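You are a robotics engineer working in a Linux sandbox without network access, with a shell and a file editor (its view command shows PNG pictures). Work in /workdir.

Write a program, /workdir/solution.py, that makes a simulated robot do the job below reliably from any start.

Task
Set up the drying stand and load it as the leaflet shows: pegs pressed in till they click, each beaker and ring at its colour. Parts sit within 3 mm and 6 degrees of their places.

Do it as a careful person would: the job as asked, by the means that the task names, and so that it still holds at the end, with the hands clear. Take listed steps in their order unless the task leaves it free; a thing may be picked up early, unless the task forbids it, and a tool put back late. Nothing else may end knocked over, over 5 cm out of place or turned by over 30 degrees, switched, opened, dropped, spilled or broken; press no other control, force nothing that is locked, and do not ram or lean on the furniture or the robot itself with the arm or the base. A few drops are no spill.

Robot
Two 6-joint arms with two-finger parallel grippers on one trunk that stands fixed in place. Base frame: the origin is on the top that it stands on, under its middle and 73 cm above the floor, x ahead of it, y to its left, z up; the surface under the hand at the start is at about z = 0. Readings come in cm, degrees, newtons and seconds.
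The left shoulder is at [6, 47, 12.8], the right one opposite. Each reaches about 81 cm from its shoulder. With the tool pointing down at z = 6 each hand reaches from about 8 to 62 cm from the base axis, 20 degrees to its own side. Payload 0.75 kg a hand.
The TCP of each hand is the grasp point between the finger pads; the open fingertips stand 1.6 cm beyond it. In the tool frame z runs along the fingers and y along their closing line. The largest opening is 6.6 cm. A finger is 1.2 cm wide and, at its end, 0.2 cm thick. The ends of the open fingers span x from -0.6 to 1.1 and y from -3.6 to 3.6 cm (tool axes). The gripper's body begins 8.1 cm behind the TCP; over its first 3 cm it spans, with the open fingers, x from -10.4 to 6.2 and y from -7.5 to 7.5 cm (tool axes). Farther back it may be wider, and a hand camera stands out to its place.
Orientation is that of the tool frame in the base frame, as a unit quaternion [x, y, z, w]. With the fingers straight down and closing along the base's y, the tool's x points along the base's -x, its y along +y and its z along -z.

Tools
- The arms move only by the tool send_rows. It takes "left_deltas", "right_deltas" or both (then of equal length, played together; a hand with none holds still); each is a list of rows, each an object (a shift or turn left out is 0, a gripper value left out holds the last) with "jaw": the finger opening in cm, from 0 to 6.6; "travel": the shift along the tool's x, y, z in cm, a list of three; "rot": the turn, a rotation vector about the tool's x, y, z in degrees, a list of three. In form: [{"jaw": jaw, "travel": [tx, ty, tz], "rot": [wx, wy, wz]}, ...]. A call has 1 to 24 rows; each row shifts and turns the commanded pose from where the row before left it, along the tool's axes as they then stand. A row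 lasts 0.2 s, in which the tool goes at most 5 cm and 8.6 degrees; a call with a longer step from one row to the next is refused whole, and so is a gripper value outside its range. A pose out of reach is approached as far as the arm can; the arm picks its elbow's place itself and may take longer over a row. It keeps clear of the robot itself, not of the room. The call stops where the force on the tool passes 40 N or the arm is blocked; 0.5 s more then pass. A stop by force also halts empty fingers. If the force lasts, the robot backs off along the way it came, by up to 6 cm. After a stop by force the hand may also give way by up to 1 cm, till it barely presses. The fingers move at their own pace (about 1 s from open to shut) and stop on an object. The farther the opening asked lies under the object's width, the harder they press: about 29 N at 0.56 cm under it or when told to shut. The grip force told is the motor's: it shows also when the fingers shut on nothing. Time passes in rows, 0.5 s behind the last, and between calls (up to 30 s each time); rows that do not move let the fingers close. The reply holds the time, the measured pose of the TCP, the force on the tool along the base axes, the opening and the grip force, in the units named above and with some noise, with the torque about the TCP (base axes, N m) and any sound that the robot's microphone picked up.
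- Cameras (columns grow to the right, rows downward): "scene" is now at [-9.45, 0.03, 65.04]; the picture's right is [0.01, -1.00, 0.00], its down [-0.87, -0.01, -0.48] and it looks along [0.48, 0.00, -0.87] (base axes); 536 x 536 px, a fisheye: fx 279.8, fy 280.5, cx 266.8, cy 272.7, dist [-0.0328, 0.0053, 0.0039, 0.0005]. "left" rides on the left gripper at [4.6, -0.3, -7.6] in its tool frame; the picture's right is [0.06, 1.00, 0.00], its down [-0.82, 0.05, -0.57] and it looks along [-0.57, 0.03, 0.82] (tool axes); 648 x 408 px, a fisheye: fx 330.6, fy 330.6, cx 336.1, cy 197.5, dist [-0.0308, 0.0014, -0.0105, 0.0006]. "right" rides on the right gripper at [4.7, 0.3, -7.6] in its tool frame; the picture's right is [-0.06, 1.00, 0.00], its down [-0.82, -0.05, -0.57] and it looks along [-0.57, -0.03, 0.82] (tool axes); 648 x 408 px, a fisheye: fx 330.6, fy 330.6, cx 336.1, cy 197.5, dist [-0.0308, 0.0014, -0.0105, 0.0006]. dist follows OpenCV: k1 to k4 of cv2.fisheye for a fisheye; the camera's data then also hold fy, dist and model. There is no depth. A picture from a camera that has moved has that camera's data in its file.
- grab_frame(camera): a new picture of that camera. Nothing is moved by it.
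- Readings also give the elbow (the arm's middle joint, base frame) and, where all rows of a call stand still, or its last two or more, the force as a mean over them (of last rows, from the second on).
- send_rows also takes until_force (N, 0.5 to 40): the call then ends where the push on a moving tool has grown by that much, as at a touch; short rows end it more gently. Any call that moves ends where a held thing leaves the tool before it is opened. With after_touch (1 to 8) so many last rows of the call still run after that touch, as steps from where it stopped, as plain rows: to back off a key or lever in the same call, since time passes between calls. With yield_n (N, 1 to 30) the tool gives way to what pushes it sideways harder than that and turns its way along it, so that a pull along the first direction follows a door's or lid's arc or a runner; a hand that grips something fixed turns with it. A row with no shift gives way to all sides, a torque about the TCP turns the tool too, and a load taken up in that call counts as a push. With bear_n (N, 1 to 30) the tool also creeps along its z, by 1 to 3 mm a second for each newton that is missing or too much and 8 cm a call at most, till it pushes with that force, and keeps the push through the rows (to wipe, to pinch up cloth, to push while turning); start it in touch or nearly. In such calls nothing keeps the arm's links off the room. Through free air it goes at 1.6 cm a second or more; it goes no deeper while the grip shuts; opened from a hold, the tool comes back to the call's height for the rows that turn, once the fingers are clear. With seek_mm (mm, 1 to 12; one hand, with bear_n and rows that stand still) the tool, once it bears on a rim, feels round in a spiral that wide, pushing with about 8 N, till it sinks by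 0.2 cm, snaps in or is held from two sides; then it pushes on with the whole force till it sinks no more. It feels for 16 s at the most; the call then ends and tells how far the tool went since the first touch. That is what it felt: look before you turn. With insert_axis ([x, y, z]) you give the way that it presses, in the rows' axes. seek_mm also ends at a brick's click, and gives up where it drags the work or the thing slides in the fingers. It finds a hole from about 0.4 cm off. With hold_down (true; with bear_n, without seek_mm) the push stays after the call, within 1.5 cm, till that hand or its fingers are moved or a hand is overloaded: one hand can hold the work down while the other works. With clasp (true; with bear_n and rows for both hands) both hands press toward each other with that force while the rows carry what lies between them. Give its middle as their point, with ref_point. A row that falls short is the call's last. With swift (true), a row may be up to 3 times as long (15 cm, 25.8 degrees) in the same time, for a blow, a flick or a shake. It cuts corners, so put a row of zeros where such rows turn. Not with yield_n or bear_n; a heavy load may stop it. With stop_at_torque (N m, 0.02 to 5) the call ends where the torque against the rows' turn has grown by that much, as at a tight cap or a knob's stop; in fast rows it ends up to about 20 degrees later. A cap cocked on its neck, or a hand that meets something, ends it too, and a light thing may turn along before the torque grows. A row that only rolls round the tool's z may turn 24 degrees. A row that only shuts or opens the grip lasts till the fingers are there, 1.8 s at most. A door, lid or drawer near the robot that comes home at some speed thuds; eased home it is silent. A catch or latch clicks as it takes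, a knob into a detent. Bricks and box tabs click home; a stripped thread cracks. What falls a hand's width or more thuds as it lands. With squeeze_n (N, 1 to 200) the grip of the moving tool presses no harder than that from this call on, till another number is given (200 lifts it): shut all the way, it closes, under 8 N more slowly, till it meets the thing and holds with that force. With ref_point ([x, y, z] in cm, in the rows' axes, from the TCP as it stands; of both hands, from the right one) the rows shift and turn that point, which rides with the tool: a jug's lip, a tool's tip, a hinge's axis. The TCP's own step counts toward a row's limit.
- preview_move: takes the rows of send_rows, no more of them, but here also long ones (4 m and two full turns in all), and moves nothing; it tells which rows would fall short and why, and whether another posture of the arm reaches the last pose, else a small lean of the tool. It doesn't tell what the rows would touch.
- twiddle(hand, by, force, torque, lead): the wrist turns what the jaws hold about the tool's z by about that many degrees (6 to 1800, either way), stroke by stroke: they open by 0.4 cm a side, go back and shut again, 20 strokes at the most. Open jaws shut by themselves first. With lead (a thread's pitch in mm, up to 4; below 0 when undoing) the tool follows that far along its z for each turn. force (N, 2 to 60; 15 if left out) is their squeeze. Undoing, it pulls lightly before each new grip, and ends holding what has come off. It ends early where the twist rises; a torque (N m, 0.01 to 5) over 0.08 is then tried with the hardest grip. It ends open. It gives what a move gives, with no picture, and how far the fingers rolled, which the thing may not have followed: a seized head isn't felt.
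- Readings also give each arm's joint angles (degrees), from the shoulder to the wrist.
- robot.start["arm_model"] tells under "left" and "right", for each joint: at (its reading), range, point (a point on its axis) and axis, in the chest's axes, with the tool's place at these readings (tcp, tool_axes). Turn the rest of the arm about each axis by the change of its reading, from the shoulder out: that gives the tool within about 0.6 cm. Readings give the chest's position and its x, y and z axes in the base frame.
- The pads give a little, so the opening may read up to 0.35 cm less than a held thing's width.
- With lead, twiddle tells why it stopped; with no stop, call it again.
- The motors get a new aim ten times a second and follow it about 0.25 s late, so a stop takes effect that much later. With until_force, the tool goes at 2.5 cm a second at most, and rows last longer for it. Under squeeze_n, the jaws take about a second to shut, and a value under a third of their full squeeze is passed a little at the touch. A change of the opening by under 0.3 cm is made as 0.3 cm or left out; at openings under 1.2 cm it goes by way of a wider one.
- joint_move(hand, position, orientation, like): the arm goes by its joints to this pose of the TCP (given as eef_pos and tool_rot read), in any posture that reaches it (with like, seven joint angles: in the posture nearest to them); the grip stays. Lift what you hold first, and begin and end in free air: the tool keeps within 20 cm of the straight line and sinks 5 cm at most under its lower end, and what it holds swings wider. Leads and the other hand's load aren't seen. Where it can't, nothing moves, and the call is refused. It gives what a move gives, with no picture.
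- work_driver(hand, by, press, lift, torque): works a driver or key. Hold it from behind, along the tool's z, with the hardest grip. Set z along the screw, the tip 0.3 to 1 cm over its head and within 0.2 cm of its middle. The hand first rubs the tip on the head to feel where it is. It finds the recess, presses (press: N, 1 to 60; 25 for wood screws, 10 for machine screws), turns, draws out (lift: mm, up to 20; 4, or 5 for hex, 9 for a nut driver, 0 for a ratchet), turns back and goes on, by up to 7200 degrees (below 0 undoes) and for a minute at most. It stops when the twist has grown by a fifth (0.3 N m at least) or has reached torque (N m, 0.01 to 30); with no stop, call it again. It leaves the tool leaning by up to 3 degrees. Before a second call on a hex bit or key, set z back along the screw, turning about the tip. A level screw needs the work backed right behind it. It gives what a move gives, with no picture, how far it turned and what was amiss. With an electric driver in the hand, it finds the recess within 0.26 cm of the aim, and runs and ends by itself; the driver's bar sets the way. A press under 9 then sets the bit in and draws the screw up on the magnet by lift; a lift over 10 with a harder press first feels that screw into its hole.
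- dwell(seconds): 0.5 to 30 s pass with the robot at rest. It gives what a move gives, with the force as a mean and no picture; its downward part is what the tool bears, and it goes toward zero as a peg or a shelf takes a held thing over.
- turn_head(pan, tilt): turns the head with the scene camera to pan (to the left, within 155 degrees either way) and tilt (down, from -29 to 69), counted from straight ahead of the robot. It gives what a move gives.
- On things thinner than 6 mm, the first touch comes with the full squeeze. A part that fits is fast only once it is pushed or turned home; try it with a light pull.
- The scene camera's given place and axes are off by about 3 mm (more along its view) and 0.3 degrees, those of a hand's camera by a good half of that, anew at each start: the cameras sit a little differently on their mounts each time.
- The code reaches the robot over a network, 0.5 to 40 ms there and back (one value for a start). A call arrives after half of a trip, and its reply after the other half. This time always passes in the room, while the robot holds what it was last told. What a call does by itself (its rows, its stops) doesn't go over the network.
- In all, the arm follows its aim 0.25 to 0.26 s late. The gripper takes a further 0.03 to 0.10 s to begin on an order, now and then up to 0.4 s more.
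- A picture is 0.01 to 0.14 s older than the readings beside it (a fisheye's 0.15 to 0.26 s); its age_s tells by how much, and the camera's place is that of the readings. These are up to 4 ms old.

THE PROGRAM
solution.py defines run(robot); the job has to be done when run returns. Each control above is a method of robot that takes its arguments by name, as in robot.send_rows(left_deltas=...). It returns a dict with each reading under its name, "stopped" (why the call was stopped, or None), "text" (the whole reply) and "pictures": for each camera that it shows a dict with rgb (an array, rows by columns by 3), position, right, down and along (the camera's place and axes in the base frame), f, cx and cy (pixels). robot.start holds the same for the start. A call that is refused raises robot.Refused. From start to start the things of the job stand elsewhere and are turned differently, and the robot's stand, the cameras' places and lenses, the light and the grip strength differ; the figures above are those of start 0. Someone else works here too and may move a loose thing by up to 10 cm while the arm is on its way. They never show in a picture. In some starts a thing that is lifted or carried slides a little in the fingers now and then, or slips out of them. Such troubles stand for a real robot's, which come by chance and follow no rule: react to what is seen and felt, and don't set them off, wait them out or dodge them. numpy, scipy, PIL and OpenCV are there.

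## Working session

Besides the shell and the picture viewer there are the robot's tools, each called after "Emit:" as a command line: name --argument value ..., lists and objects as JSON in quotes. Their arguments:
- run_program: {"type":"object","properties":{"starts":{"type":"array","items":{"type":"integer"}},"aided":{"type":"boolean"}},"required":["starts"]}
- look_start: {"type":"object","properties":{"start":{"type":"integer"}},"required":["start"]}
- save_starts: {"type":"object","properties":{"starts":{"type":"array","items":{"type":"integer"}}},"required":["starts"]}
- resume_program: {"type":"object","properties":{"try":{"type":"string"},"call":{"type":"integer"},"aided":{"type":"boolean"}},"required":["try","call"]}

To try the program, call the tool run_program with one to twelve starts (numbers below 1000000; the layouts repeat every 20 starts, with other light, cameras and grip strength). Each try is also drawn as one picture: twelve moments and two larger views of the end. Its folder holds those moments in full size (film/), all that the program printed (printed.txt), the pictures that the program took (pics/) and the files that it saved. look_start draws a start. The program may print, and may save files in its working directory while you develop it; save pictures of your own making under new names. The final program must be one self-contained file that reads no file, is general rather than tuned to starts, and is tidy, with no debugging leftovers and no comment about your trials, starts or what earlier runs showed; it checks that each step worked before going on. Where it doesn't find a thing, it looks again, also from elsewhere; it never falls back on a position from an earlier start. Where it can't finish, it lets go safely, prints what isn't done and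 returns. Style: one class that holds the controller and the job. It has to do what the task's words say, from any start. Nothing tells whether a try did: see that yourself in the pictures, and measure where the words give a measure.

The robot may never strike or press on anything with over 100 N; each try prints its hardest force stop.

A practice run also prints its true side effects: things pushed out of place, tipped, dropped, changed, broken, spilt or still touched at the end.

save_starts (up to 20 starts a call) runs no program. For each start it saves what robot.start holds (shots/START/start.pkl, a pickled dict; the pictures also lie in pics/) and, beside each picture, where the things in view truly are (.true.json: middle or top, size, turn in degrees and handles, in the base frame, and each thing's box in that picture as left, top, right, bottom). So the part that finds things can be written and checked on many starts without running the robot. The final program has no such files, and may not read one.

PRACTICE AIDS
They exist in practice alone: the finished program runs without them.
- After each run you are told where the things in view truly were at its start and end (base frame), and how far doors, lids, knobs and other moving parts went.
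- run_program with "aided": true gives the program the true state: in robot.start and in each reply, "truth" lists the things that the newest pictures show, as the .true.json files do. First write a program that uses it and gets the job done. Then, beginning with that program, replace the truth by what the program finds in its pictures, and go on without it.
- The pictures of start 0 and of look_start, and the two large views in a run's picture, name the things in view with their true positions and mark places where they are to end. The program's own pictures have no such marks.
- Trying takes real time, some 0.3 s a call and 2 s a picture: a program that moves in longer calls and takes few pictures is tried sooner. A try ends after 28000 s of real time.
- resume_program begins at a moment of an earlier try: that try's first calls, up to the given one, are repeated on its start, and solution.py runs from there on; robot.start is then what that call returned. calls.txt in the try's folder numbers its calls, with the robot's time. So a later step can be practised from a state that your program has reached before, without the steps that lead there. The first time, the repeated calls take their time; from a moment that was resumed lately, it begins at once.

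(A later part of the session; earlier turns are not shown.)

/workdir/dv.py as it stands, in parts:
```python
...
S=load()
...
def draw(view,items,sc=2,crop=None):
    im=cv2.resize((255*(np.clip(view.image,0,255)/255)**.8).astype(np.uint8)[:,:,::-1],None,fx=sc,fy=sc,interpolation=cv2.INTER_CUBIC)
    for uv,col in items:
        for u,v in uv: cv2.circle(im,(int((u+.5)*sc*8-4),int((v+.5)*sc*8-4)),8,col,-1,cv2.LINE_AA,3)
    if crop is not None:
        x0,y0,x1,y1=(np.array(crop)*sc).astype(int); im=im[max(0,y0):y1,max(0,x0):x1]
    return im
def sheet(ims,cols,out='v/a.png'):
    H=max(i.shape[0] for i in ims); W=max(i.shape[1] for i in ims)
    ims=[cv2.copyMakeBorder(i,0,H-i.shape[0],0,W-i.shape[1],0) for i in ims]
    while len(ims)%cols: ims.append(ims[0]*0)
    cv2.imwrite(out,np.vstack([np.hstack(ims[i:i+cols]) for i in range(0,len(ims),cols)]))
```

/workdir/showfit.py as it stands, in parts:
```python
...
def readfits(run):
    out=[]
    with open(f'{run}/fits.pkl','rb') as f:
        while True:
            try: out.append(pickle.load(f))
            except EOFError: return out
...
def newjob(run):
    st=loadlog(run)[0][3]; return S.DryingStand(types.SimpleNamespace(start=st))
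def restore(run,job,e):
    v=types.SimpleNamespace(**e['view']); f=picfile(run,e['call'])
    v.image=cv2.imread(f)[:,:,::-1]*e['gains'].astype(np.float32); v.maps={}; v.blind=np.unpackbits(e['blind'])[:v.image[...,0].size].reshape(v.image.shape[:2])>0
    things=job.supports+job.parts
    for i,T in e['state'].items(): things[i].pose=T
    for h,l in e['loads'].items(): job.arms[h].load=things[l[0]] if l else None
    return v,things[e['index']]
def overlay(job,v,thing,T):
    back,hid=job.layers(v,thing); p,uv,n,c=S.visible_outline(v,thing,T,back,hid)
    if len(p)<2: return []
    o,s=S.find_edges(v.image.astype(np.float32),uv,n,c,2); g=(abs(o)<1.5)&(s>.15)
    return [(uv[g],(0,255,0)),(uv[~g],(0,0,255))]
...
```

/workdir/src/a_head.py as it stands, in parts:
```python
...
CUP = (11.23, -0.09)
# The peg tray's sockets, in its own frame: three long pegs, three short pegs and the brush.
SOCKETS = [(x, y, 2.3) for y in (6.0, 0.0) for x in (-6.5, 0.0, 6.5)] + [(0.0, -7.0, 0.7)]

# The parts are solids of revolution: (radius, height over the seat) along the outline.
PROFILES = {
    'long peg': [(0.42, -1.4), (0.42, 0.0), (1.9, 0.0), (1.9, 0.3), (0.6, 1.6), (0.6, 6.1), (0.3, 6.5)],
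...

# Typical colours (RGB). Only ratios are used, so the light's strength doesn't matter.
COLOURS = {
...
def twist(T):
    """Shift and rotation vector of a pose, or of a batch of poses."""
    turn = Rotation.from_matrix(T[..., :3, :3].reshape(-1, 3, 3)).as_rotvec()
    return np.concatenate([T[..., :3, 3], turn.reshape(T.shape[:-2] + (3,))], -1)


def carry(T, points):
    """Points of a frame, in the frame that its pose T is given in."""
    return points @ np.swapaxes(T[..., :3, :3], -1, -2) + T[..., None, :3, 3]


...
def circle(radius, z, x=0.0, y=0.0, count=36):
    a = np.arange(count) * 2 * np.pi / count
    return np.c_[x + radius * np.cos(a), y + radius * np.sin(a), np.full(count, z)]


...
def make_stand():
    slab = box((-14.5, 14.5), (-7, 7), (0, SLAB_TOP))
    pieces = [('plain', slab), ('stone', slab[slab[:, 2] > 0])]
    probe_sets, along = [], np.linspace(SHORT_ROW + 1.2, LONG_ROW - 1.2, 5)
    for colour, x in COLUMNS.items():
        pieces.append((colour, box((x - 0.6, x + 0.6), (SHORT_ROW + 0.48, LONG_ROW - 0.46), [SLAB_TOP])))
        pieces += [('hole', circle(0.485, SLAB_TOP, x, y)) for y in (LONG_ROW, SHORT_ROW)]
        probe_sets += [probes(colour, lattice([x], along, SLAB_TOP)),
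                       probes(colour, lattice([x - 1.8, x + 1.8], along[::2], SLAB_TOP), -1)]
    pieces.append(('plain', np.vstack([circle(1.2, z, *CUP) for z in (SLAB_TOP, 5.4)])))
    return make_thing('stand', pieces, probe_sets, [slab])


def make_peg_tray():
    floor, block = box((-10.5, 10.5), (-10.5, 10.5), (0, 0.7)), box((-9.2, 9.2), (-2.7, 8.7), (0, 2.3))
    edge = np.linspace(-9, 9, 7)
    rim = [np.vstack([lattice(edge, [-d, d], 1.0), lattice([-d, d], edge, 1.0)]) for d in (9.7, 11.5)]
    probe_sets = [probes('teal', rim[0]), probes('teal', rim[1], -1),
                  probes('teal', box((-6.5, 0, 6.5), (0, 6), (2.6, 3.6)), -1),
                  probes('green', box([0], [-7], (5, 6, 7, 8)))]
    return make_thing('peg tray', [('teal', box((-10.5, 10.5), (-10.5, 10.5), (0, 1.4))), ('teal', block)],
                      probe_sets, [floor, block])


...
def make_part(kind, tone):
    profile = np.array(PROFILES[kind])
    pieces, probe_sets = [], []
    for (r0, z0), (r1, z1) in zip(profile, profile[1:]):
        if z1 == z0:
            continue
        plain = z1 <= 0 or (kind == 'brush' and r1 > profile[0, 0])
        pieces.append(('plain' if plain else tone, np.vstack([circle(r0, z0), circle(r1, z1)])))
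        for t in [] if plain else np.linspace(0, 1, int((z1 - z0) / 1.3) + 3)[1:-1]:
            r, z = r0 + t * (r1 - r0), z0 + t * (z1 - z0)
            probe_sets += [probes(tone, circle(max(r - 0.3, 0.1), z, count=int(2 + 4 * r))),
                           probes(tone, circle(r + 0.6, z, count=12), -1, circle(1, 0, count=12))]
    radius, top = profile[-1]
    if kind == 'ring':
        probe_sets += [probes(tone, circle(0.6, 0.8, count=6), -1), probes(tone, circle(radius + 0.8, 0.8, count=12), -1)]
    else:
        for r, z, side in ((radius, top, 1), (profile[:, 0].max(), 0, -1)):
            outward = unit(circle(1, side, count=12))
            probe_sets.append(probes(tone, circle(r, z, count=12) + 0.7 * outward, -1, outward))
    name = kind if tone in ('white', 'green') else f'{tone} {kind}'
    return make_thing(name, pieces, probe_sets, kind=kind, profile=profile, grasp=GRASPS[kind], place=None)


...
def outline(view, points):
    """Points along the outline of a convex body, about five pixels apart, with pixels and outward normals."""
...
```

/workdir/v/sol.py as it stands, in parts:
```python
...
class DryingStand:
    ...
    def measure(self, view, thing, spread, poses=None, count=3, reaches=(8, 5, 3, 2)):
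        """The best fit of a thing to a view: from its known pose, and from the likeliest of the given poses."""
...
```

```bash
cd /workdir && python3 - <<'E'
s=open('src/a_head.py').read()
a=s.index("PROFILES = {"); b=s.index("# Typical colours")
s=s[:a]+'''PIN = [(0.3, -1.3), (0.41, -1.19), (0.41, 0.0)]
PROFILES = {
    'long peg': PIN + [(1.9, 0.0), (1.9, 0.12), (0.6, 1.75), (0.6, 6.27), (0.45, 6.58)],
    'short peg': PIN + [(1.45, 0.0), (1.45, 0.12), (0.6, 1.25), (0.6, 3.9), (0.45, 4.2)],
    'beaker': [(2.61, 0.0), (2.16, 7.68), (2.05, 7.8)],
    'ring': [(2.19, 0.0), (2.19, 1.6)],
    'brush': [(0.6, 0.0), (0.6, 7.2), (0.3, 7.9), (1.05, 8.3), (1.05, 12.2)],
}
RING_BORE = 1.81

'''+s[b:]
s=s.replace("(kind == 'brush' and r1 > profile[0, 0])","(kind == 'brush' and z1 > 8)")
s=s.replace("for y in (6.0, 0.0) for x in (-6.5, 0.0, 6.5)]","for y in (6.0, 0.0) for x in (-6.5, 0.0, 6.5)]").replace("(x, y, 2.3) for y","(x, y, 2.2) for y").replace("(-2.7, 8.7), (0, 2.3))","(-2.7, 8.7), (0, 2.2))")
s=s.replace("circle(1.2, z, *CUP)","circle(1.05, z, *CUP)")
open('src/a_head.py','w').write(s)
E
cat > refit.py <<'E'
"""refit.py RUN pattern [calls]: repeats the logged fits with the present code"""
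from showfit import *
run=glob.glob('runs/'+sys.argv[1]+'*')[0]; job=newjob(run); calls=list(map(int,sys.argv[3:])); ims=[]
for e in readfits(run):
    thing=(job.supports+job.parts)[e['index']]
    if sys.argv[2] in thing.name and e['view']['camera']!='scene' and (not calls or e['call'] in calls) and e['fit']['pose'] is not None:
        v,thing=restore(run,job,e); v.image=v.image.astype(np.float32); T0=thing.pose
        f=job.measure(v,thing,e['spread']); held=any(thing is a.load for a in job.arms.values())
        print(e['call'],thing.name,'held' if held else 'rest','%.2f/%d -> %.2f/%d'%(e['fit']['share'],e['fit']['count'],f.share,f.count),S.twist(np.linalg.inv(T0)@f.pose)*[10,10,10,57,57,57], (np.linalg.inv(v.tool)@f.pose)[:3,3] if held else '')
        if calls:
            it=overlay(job,v,thing,f.pose); uv=np.vstack([S.outline(v,S.carry(f.pose,p))[1] for _,p in thing.pieces]); ims.append(draw(v,it,float(os.environ.get('SC',1.5)),(*np.maximum(uv.min(0)-25,0),*(uv.max(0)+25))))
if ims: sheet(ims,int(os.environ.get('COLS',6)))
E
python3 refit.py 006 'long peg' | head -32; python3 refit.py 006 'short peg' | head -20;  python3 refit.py 006 ' beaker' | head -24; python3 refit.py 006 'blue ring'
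```

```text
38 long peg rest 0.89/55 -> 0.95/62 [-1.7  -3.93 -0.01  0.01 -0.    0.12] 
38 long peg rest 0.97/60 -> 0.97/65 [-2.37 -3.83 -0.02  0.01  0.    0.12] 
38 long peg rest 1.00/48 -> 1.00/48 [-3.34 -3.69 -0.02 -0.    0.    0.29] 
40 long peg rest 0.73/78 -> 0.96/108 [ 1.51 -0.66 -0.32  0.04 -0.02 -0.01] 
42 long peg rest 0.50/70 -> 0.67/106 [-0.21 -0.15 -0.39 -0.    0.02 -0.29] 
44 long peg held 0.89/68 -> 0.94/87 [ 0.68 -0.22 -2.37 -0.1   0.72 -0.  ] [ 0.9  -0.03  4.43]
46 long peg held 0.93/74 -> 0.95/93 [-0.25 -0.27  1.33  1.65 -2.85 -0.  ] [ 0.9  -0.04  4.45]
48 long peg held 0.91/75 -> 0.98/91 [-0.72 -0.15  0.79  1.9  -2.37 -0.  ] [ 0.95 -0.01  4.51]
53 long peg held 0.93/77 -> 0.98/90 [-0.21  0.02  1.28  2.11 -3.53 -0.  ] [ 0.96 -0.    4.5 ]
55 long peg held 0.90/77 -> 0.93/87 [-3.8  -2.06  3.23  0.11  0.33  0.  ] [1.32 0.01 4.2 ]
59 long peg rest 0.01/1 -> 0.09/10 [3.48 1.56 0.   0.   0.   0.05] 
61 long peg rest 0.76/80 -> 0.93/102 [ 0.27  0.29 -0.3   0.02  0.03  0.1 ] 
67 long peg rest 0.56/78 -> 0.81/124 [ 0.09 -0.11 -0.5  -0.02  0.   -0.65] 
69 long peg held 0.89/71 -> 0.90/88 [-1.    0.07 -2.18 -0.16 -0.17  0.  ] [ 0.97 -0.03  4.65]
71 long peg held 0.99/78 -> 0.96/95 [ 0.03 -0.01  1.41  3.23  1.72 -0.  ] [ 0.95 -0.04  4.66]
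73 long peg held 0.95/78 -> 0.98/93 [ 0.24 -0.12  0.65  3.51  1.67 -0.  ] [ 0.96 -0.05  4.72]
76 long peg held 0.93/77 -> 0.99/96 [-0.18 -0.32  1.25  3.62  1.7  -0.  ] [ 0.97 -0.02  4.71]
78 long peg held 0.13/12 -> 0.07/7 [ 0.02 -0.06 -0.45  1.37 -0.76 -0.  ] [ 1.   -0.02  4.87]
82 long peg rest 0.77/65 -> 0.62/50 [ 0.58 -2.53  0.08 -0.    0.04  0.2 ] 
84 long peg rest 0.74/77 -> 0.98/106 [-0.11  0.79 -0.29  0.04 -0.02 -0.15] 
86 long peg rest 0.52/73 -> 0.71/109 [-0.1  -0.02 -0.43 -0.01  0.01  0.23] 
88 long peg held 0.88/73 -> 0.92/90 [ 0.77 -0.1  -1.97  0.06  0.53 -0.  ] [1.03 0.02 4.55]
90 long peg held 0.89/75 -> 0.96/93 [-0.28  0.03  1.25  1.88 -2.53  0.  ] [1.02 0.04 4.59]
92 long peg held 0.92/77 -> 0.98/95 [ 0.04 -0.59  1.11  2.06 -3.23 -0.  ] [ 1.04 -0.01  4.6 ]
95 long peg held 0.93/79 -> 0.99/97 [-0.   -0.16  1.25  2.81 -2.71 -0.  ] [ 1.03 -0.02  4.61]
97 long peg held 0.43/46 -> 0.69/82 [-6.71 -5.67 -0.62 -0.76  4.75 -0.01] [ 1.91 -0.04  4.58]
100 long peg rest 0.75/72 -> 0.80/76 [ 0.04 -2.52  0.09  0.    0.01 -0.25] 
38 short peg rest 1.00/49 -> 1.00/49 [-1.46 -3.26 -0.    0.01  0.   -0.03] 
38 short peg rest 1.00/48 -> 1.00/48 [-2.25 -3.13 -0.02  0.01  0.    0.2 ] 
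38 short peg rest 1.00/48 -> 1.00/48 [-3.27 -2.95 -0.02  0.01 -0.    0.01] 
102 short peg rest 0.89/77 -> 1.00/93 [ 0.5  -0.8  -0.24  0.01  0.02  1.11] 
105 short peg rest 0.47/50 -> 0.70/81 [ 0.79 -0.49 -0.46  0.   -0.    0.72] 
107 short peg held 0.94/48 -> 0.98/60 [-0.58 -0.49 -1.8   0.84  0.54 -0.  ] [ 0.67 -0.06  3.07]
109 short peg held 0.94/49 -> 0.97/61 [-0.52  0.19 -0.83  0.71  2.82 -0.  ] [ 0.66 -0.06  3.11]
111 short peg held 0.87/40 -> 0.93/50 [-0.53  0.37 -0.31 -0.81  1.82 -0.01] [ 0.63 -0.08  3.14]
115 short peg held 0.87/45 -> 0.95/57 [ 0.08 -0.32 -0.43  1.78  4.54 -0.  ] [ 0.65 -0.05  3.21]
117 short peg held 0.83/45 -> 0.94/50 [ 1.83 -0.87  2.56  0.37  0.8  -0.  ] [ 0.81 -0.03  2.88]
121 short peg rest 0.08/7 -> 0.03/3 [-9.41 -5.25  0.    0.   -0.   -0.02] 
123 short peg rest 0.79/70 -> 0.98/95 [ 1.01 -3.03 -0.29  0.03  0.    0.4 ] 
127 short peg rest 0.57/62 -> 0.85/95 [-0.03  0.51 -0.5   0.01  0.02 -0.87] 
129 short peg held 0.91/50 -> 0.93/54 [ 0.5  -0.13 -1.65 -2.05 -0.69  0.  ] [0.8  0.01 3.13]
131 short peg held 0.90/47 -> 0.90/55 [ 0.2  -0.19 -0.07  1.11  0.84 -0.  ] [ 0.81 -0.01  3.19]
133 short peg held 0.91/50 -> 0.92/57 [-0.21  0.29  0.09  2.39  1.35  0.  ] [0.78 0.01 3.25]
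137 short peg held 0.96/52 -> 0.98/61 [ 0.05 -0.28  0.01  3.41  0.1  -0.  ] [0.82 0.01 3.24]
139 short peg held 0.69/43 -> 0.88/57 [ 0.27 -5.05  3.62 -5.57  0.03 -0.04] [ 1.22 -0.02  2.75]
143 short peg rest 0.07/6 -> 0.06/6 [ 0.12  1.92  0.    0.   -0.    0.01] 
145 short peg rest 0.62/57 -> 0.91/87 [ 0.48  0.35 -0.28 -0.01  0.01  0.76] 
165 pink beaker rest 0.91/41 -> 0.94/58 [-2.64 -0.94 -0.05 -0.01 -0.01  0.09] 
165 yellow beaker rest 0.59/26 -> 0.75/42 [-6.58 -5.51 -0.05 -0.   -0.01 -1.16] 
165 blue beaker rest 0.50/27 -> 0.79/59 [ 1.01  0.71 -0.06 -0.01 -0.01 -0.72] 
167 pink beaker rest 0.59/43 -> 0.87/99 [ 1.08  0.04 -0.11 -0.01  0.01  0.71] 
170 pink beaker rest 0.69/79 -> 0.88/126 [ 0.69 -1.66 -0.1  -0.02  0.02  0.81] 
172 pink beaker held 0.79/71 -> 0.83/91 [-0.06 -0.19  0.34 -0.09 -0.08 -0.  ] [2.44 0.02 7.06]
174 pink beaker held 0.91/74 -> 0.94/83 [ 0.49  0.28  1.03  0.07 -0.01  0.  ] [2.43 0.06 7.07]
176 pink beaker held 0.84/76 -> 0.91/96 [-0.04  0.29  0.55  0.29 -0.02  0.  ] [2.47 0.07 7.11]
179 pink beaker held 0.86/77 -> 0.91/96 [-0.28  0.07  0.97  0.21  0.04 -0.  ] [2.48 0.05 7.11]
182 pink beaker held 0.94/84 -> 0.97/102 [-0.43  0.25  1.17 -0.13 -0.12  0.  ] [2.49 0.01 7.08]
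186 pink beaker held 0.89/74 -> 0.95/94 [-0.13  0.2   1.56 -0.62 -0.44  0.  ] [2.49 0.02 7.04]
190 pink beaker rest 0.85/60 -> 0.96/105 [-0.8   0.41  0.15 -0.   -0.01  0.01] 
192 blue beaker rest 0.41/30 -> 0.75/87 [ 1.17  1.11 -0.21 -0.    0.   -0.35] 
196 blue beaker rest 0.33/41 -> 0.75/127 [ 1.36  1.1  -0.64 -0.03 -0.02 -0.2 ] 
198 blue beaker held 0.64/60 -> 0.73/90 [-0.28 -1.13 -0.67 -0.13 -0.04  0.  ] [ 1.25 -0.01  7.4 ]
200 blue beaker held 0.85/81 -> 0.89/113 [0.07 0.56 1.34 0.17 0.27 0.  ] [1.26 0.02 7.41]
202 blue beaker held 0.66/63 -> 0.73/91 [-0.27 -0.05  1.66  0.17  0.1  -0.  ] [1.25 0.   7.4 ]
208 blue beaker held 0.75/72 -> 0.74/91 [ 0.01  0.14  1.8  -0.04  0.16 -0.  ] [1.23 0.01 7.38]
210 blue beaker held 0.81/74 -> 0.87/105 [-0.37  0.32  1.13  0.36  0.12 -0.  ] [1.27 0.   7.41]
214 blue beaker held 0.32/29 -> 0.50/59 [ 2.   -1.71 -0.29 -0.44  0.37 -0.  ] [1.02 0.05 7.64]
218 blue beaker rest 0.23/16 -> 0.02/3 [-1.85  3.75 -0.    0.   -0.    0.03] 
220 yellow beaker rest 0.64/49 -> 0.86/106 [-7.15 -4.73 -0.22 -0.02 -0.    2.16] 
224 yellow beaker rest 0.54/67 -> 0.87/149 [ 2.2  -0.77  0.14 -0.03 -0.02  0.85] 
226 yellow beaker held 0.77/73 -> 0.83/106 [ 0.97  0.55 -0.31 -0.17  0.31  0.  ] [1.18 0.   7.37]
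165 blue ring rest 0.95/36 -> 0.97/37 [-0.33  0.61 -0.    0.   -0.   -0.35] 
296 blue ring rest 0.60/78 -> 0.89/112 [-0.39 -0.32 -0.09 -0.01 -0.01  0.87] 
298 blue ring rest 0.66/103 -> 0.83/128 [-0.72  0.26 -0.22 -0.01 -0.02  1.67] 
300 blue ring held 0.88/112 -> 0.87/111 [ 1.33  1.34  0.53 -0.18 -1.12 -0.  ] [0.33 0.04 2.01]
302 blue ring held 0.98/124 -> 0.97/123 [-0.99  0.33  1.74 -0.44 -0.48  0.  ] [0.31 0.03 2.  ]
304 blue ring held 0.13/12 -> 0.10/9 [-0.34  1.01  0.48  1.16  3.51 -0.  ] [0.28 0.12 2.12]
310 blue ring held 0.45/47 -> 0.49/51 [-3.47  1.27 -0.95  0.27  2.23 -0.  ] [0.6  0.02 2.21]
312 blue ring held 0.32/36 -> 0.68/77 [-2.26  0.96 -5.68  1.66  3.77  0.  ] [0.55 0.04 2.7 ]
316 blue ring held 0.57/71 -> 0.59/73 [-2.13  1.15 -0.84  0.14  0.87  0.  ] [0.47 0.06 2.22]
320 blue ring rest 0.61/76 -> 0.60/72 [-0.34 -3.91  0.1   0.    0.   -0.29] 
```

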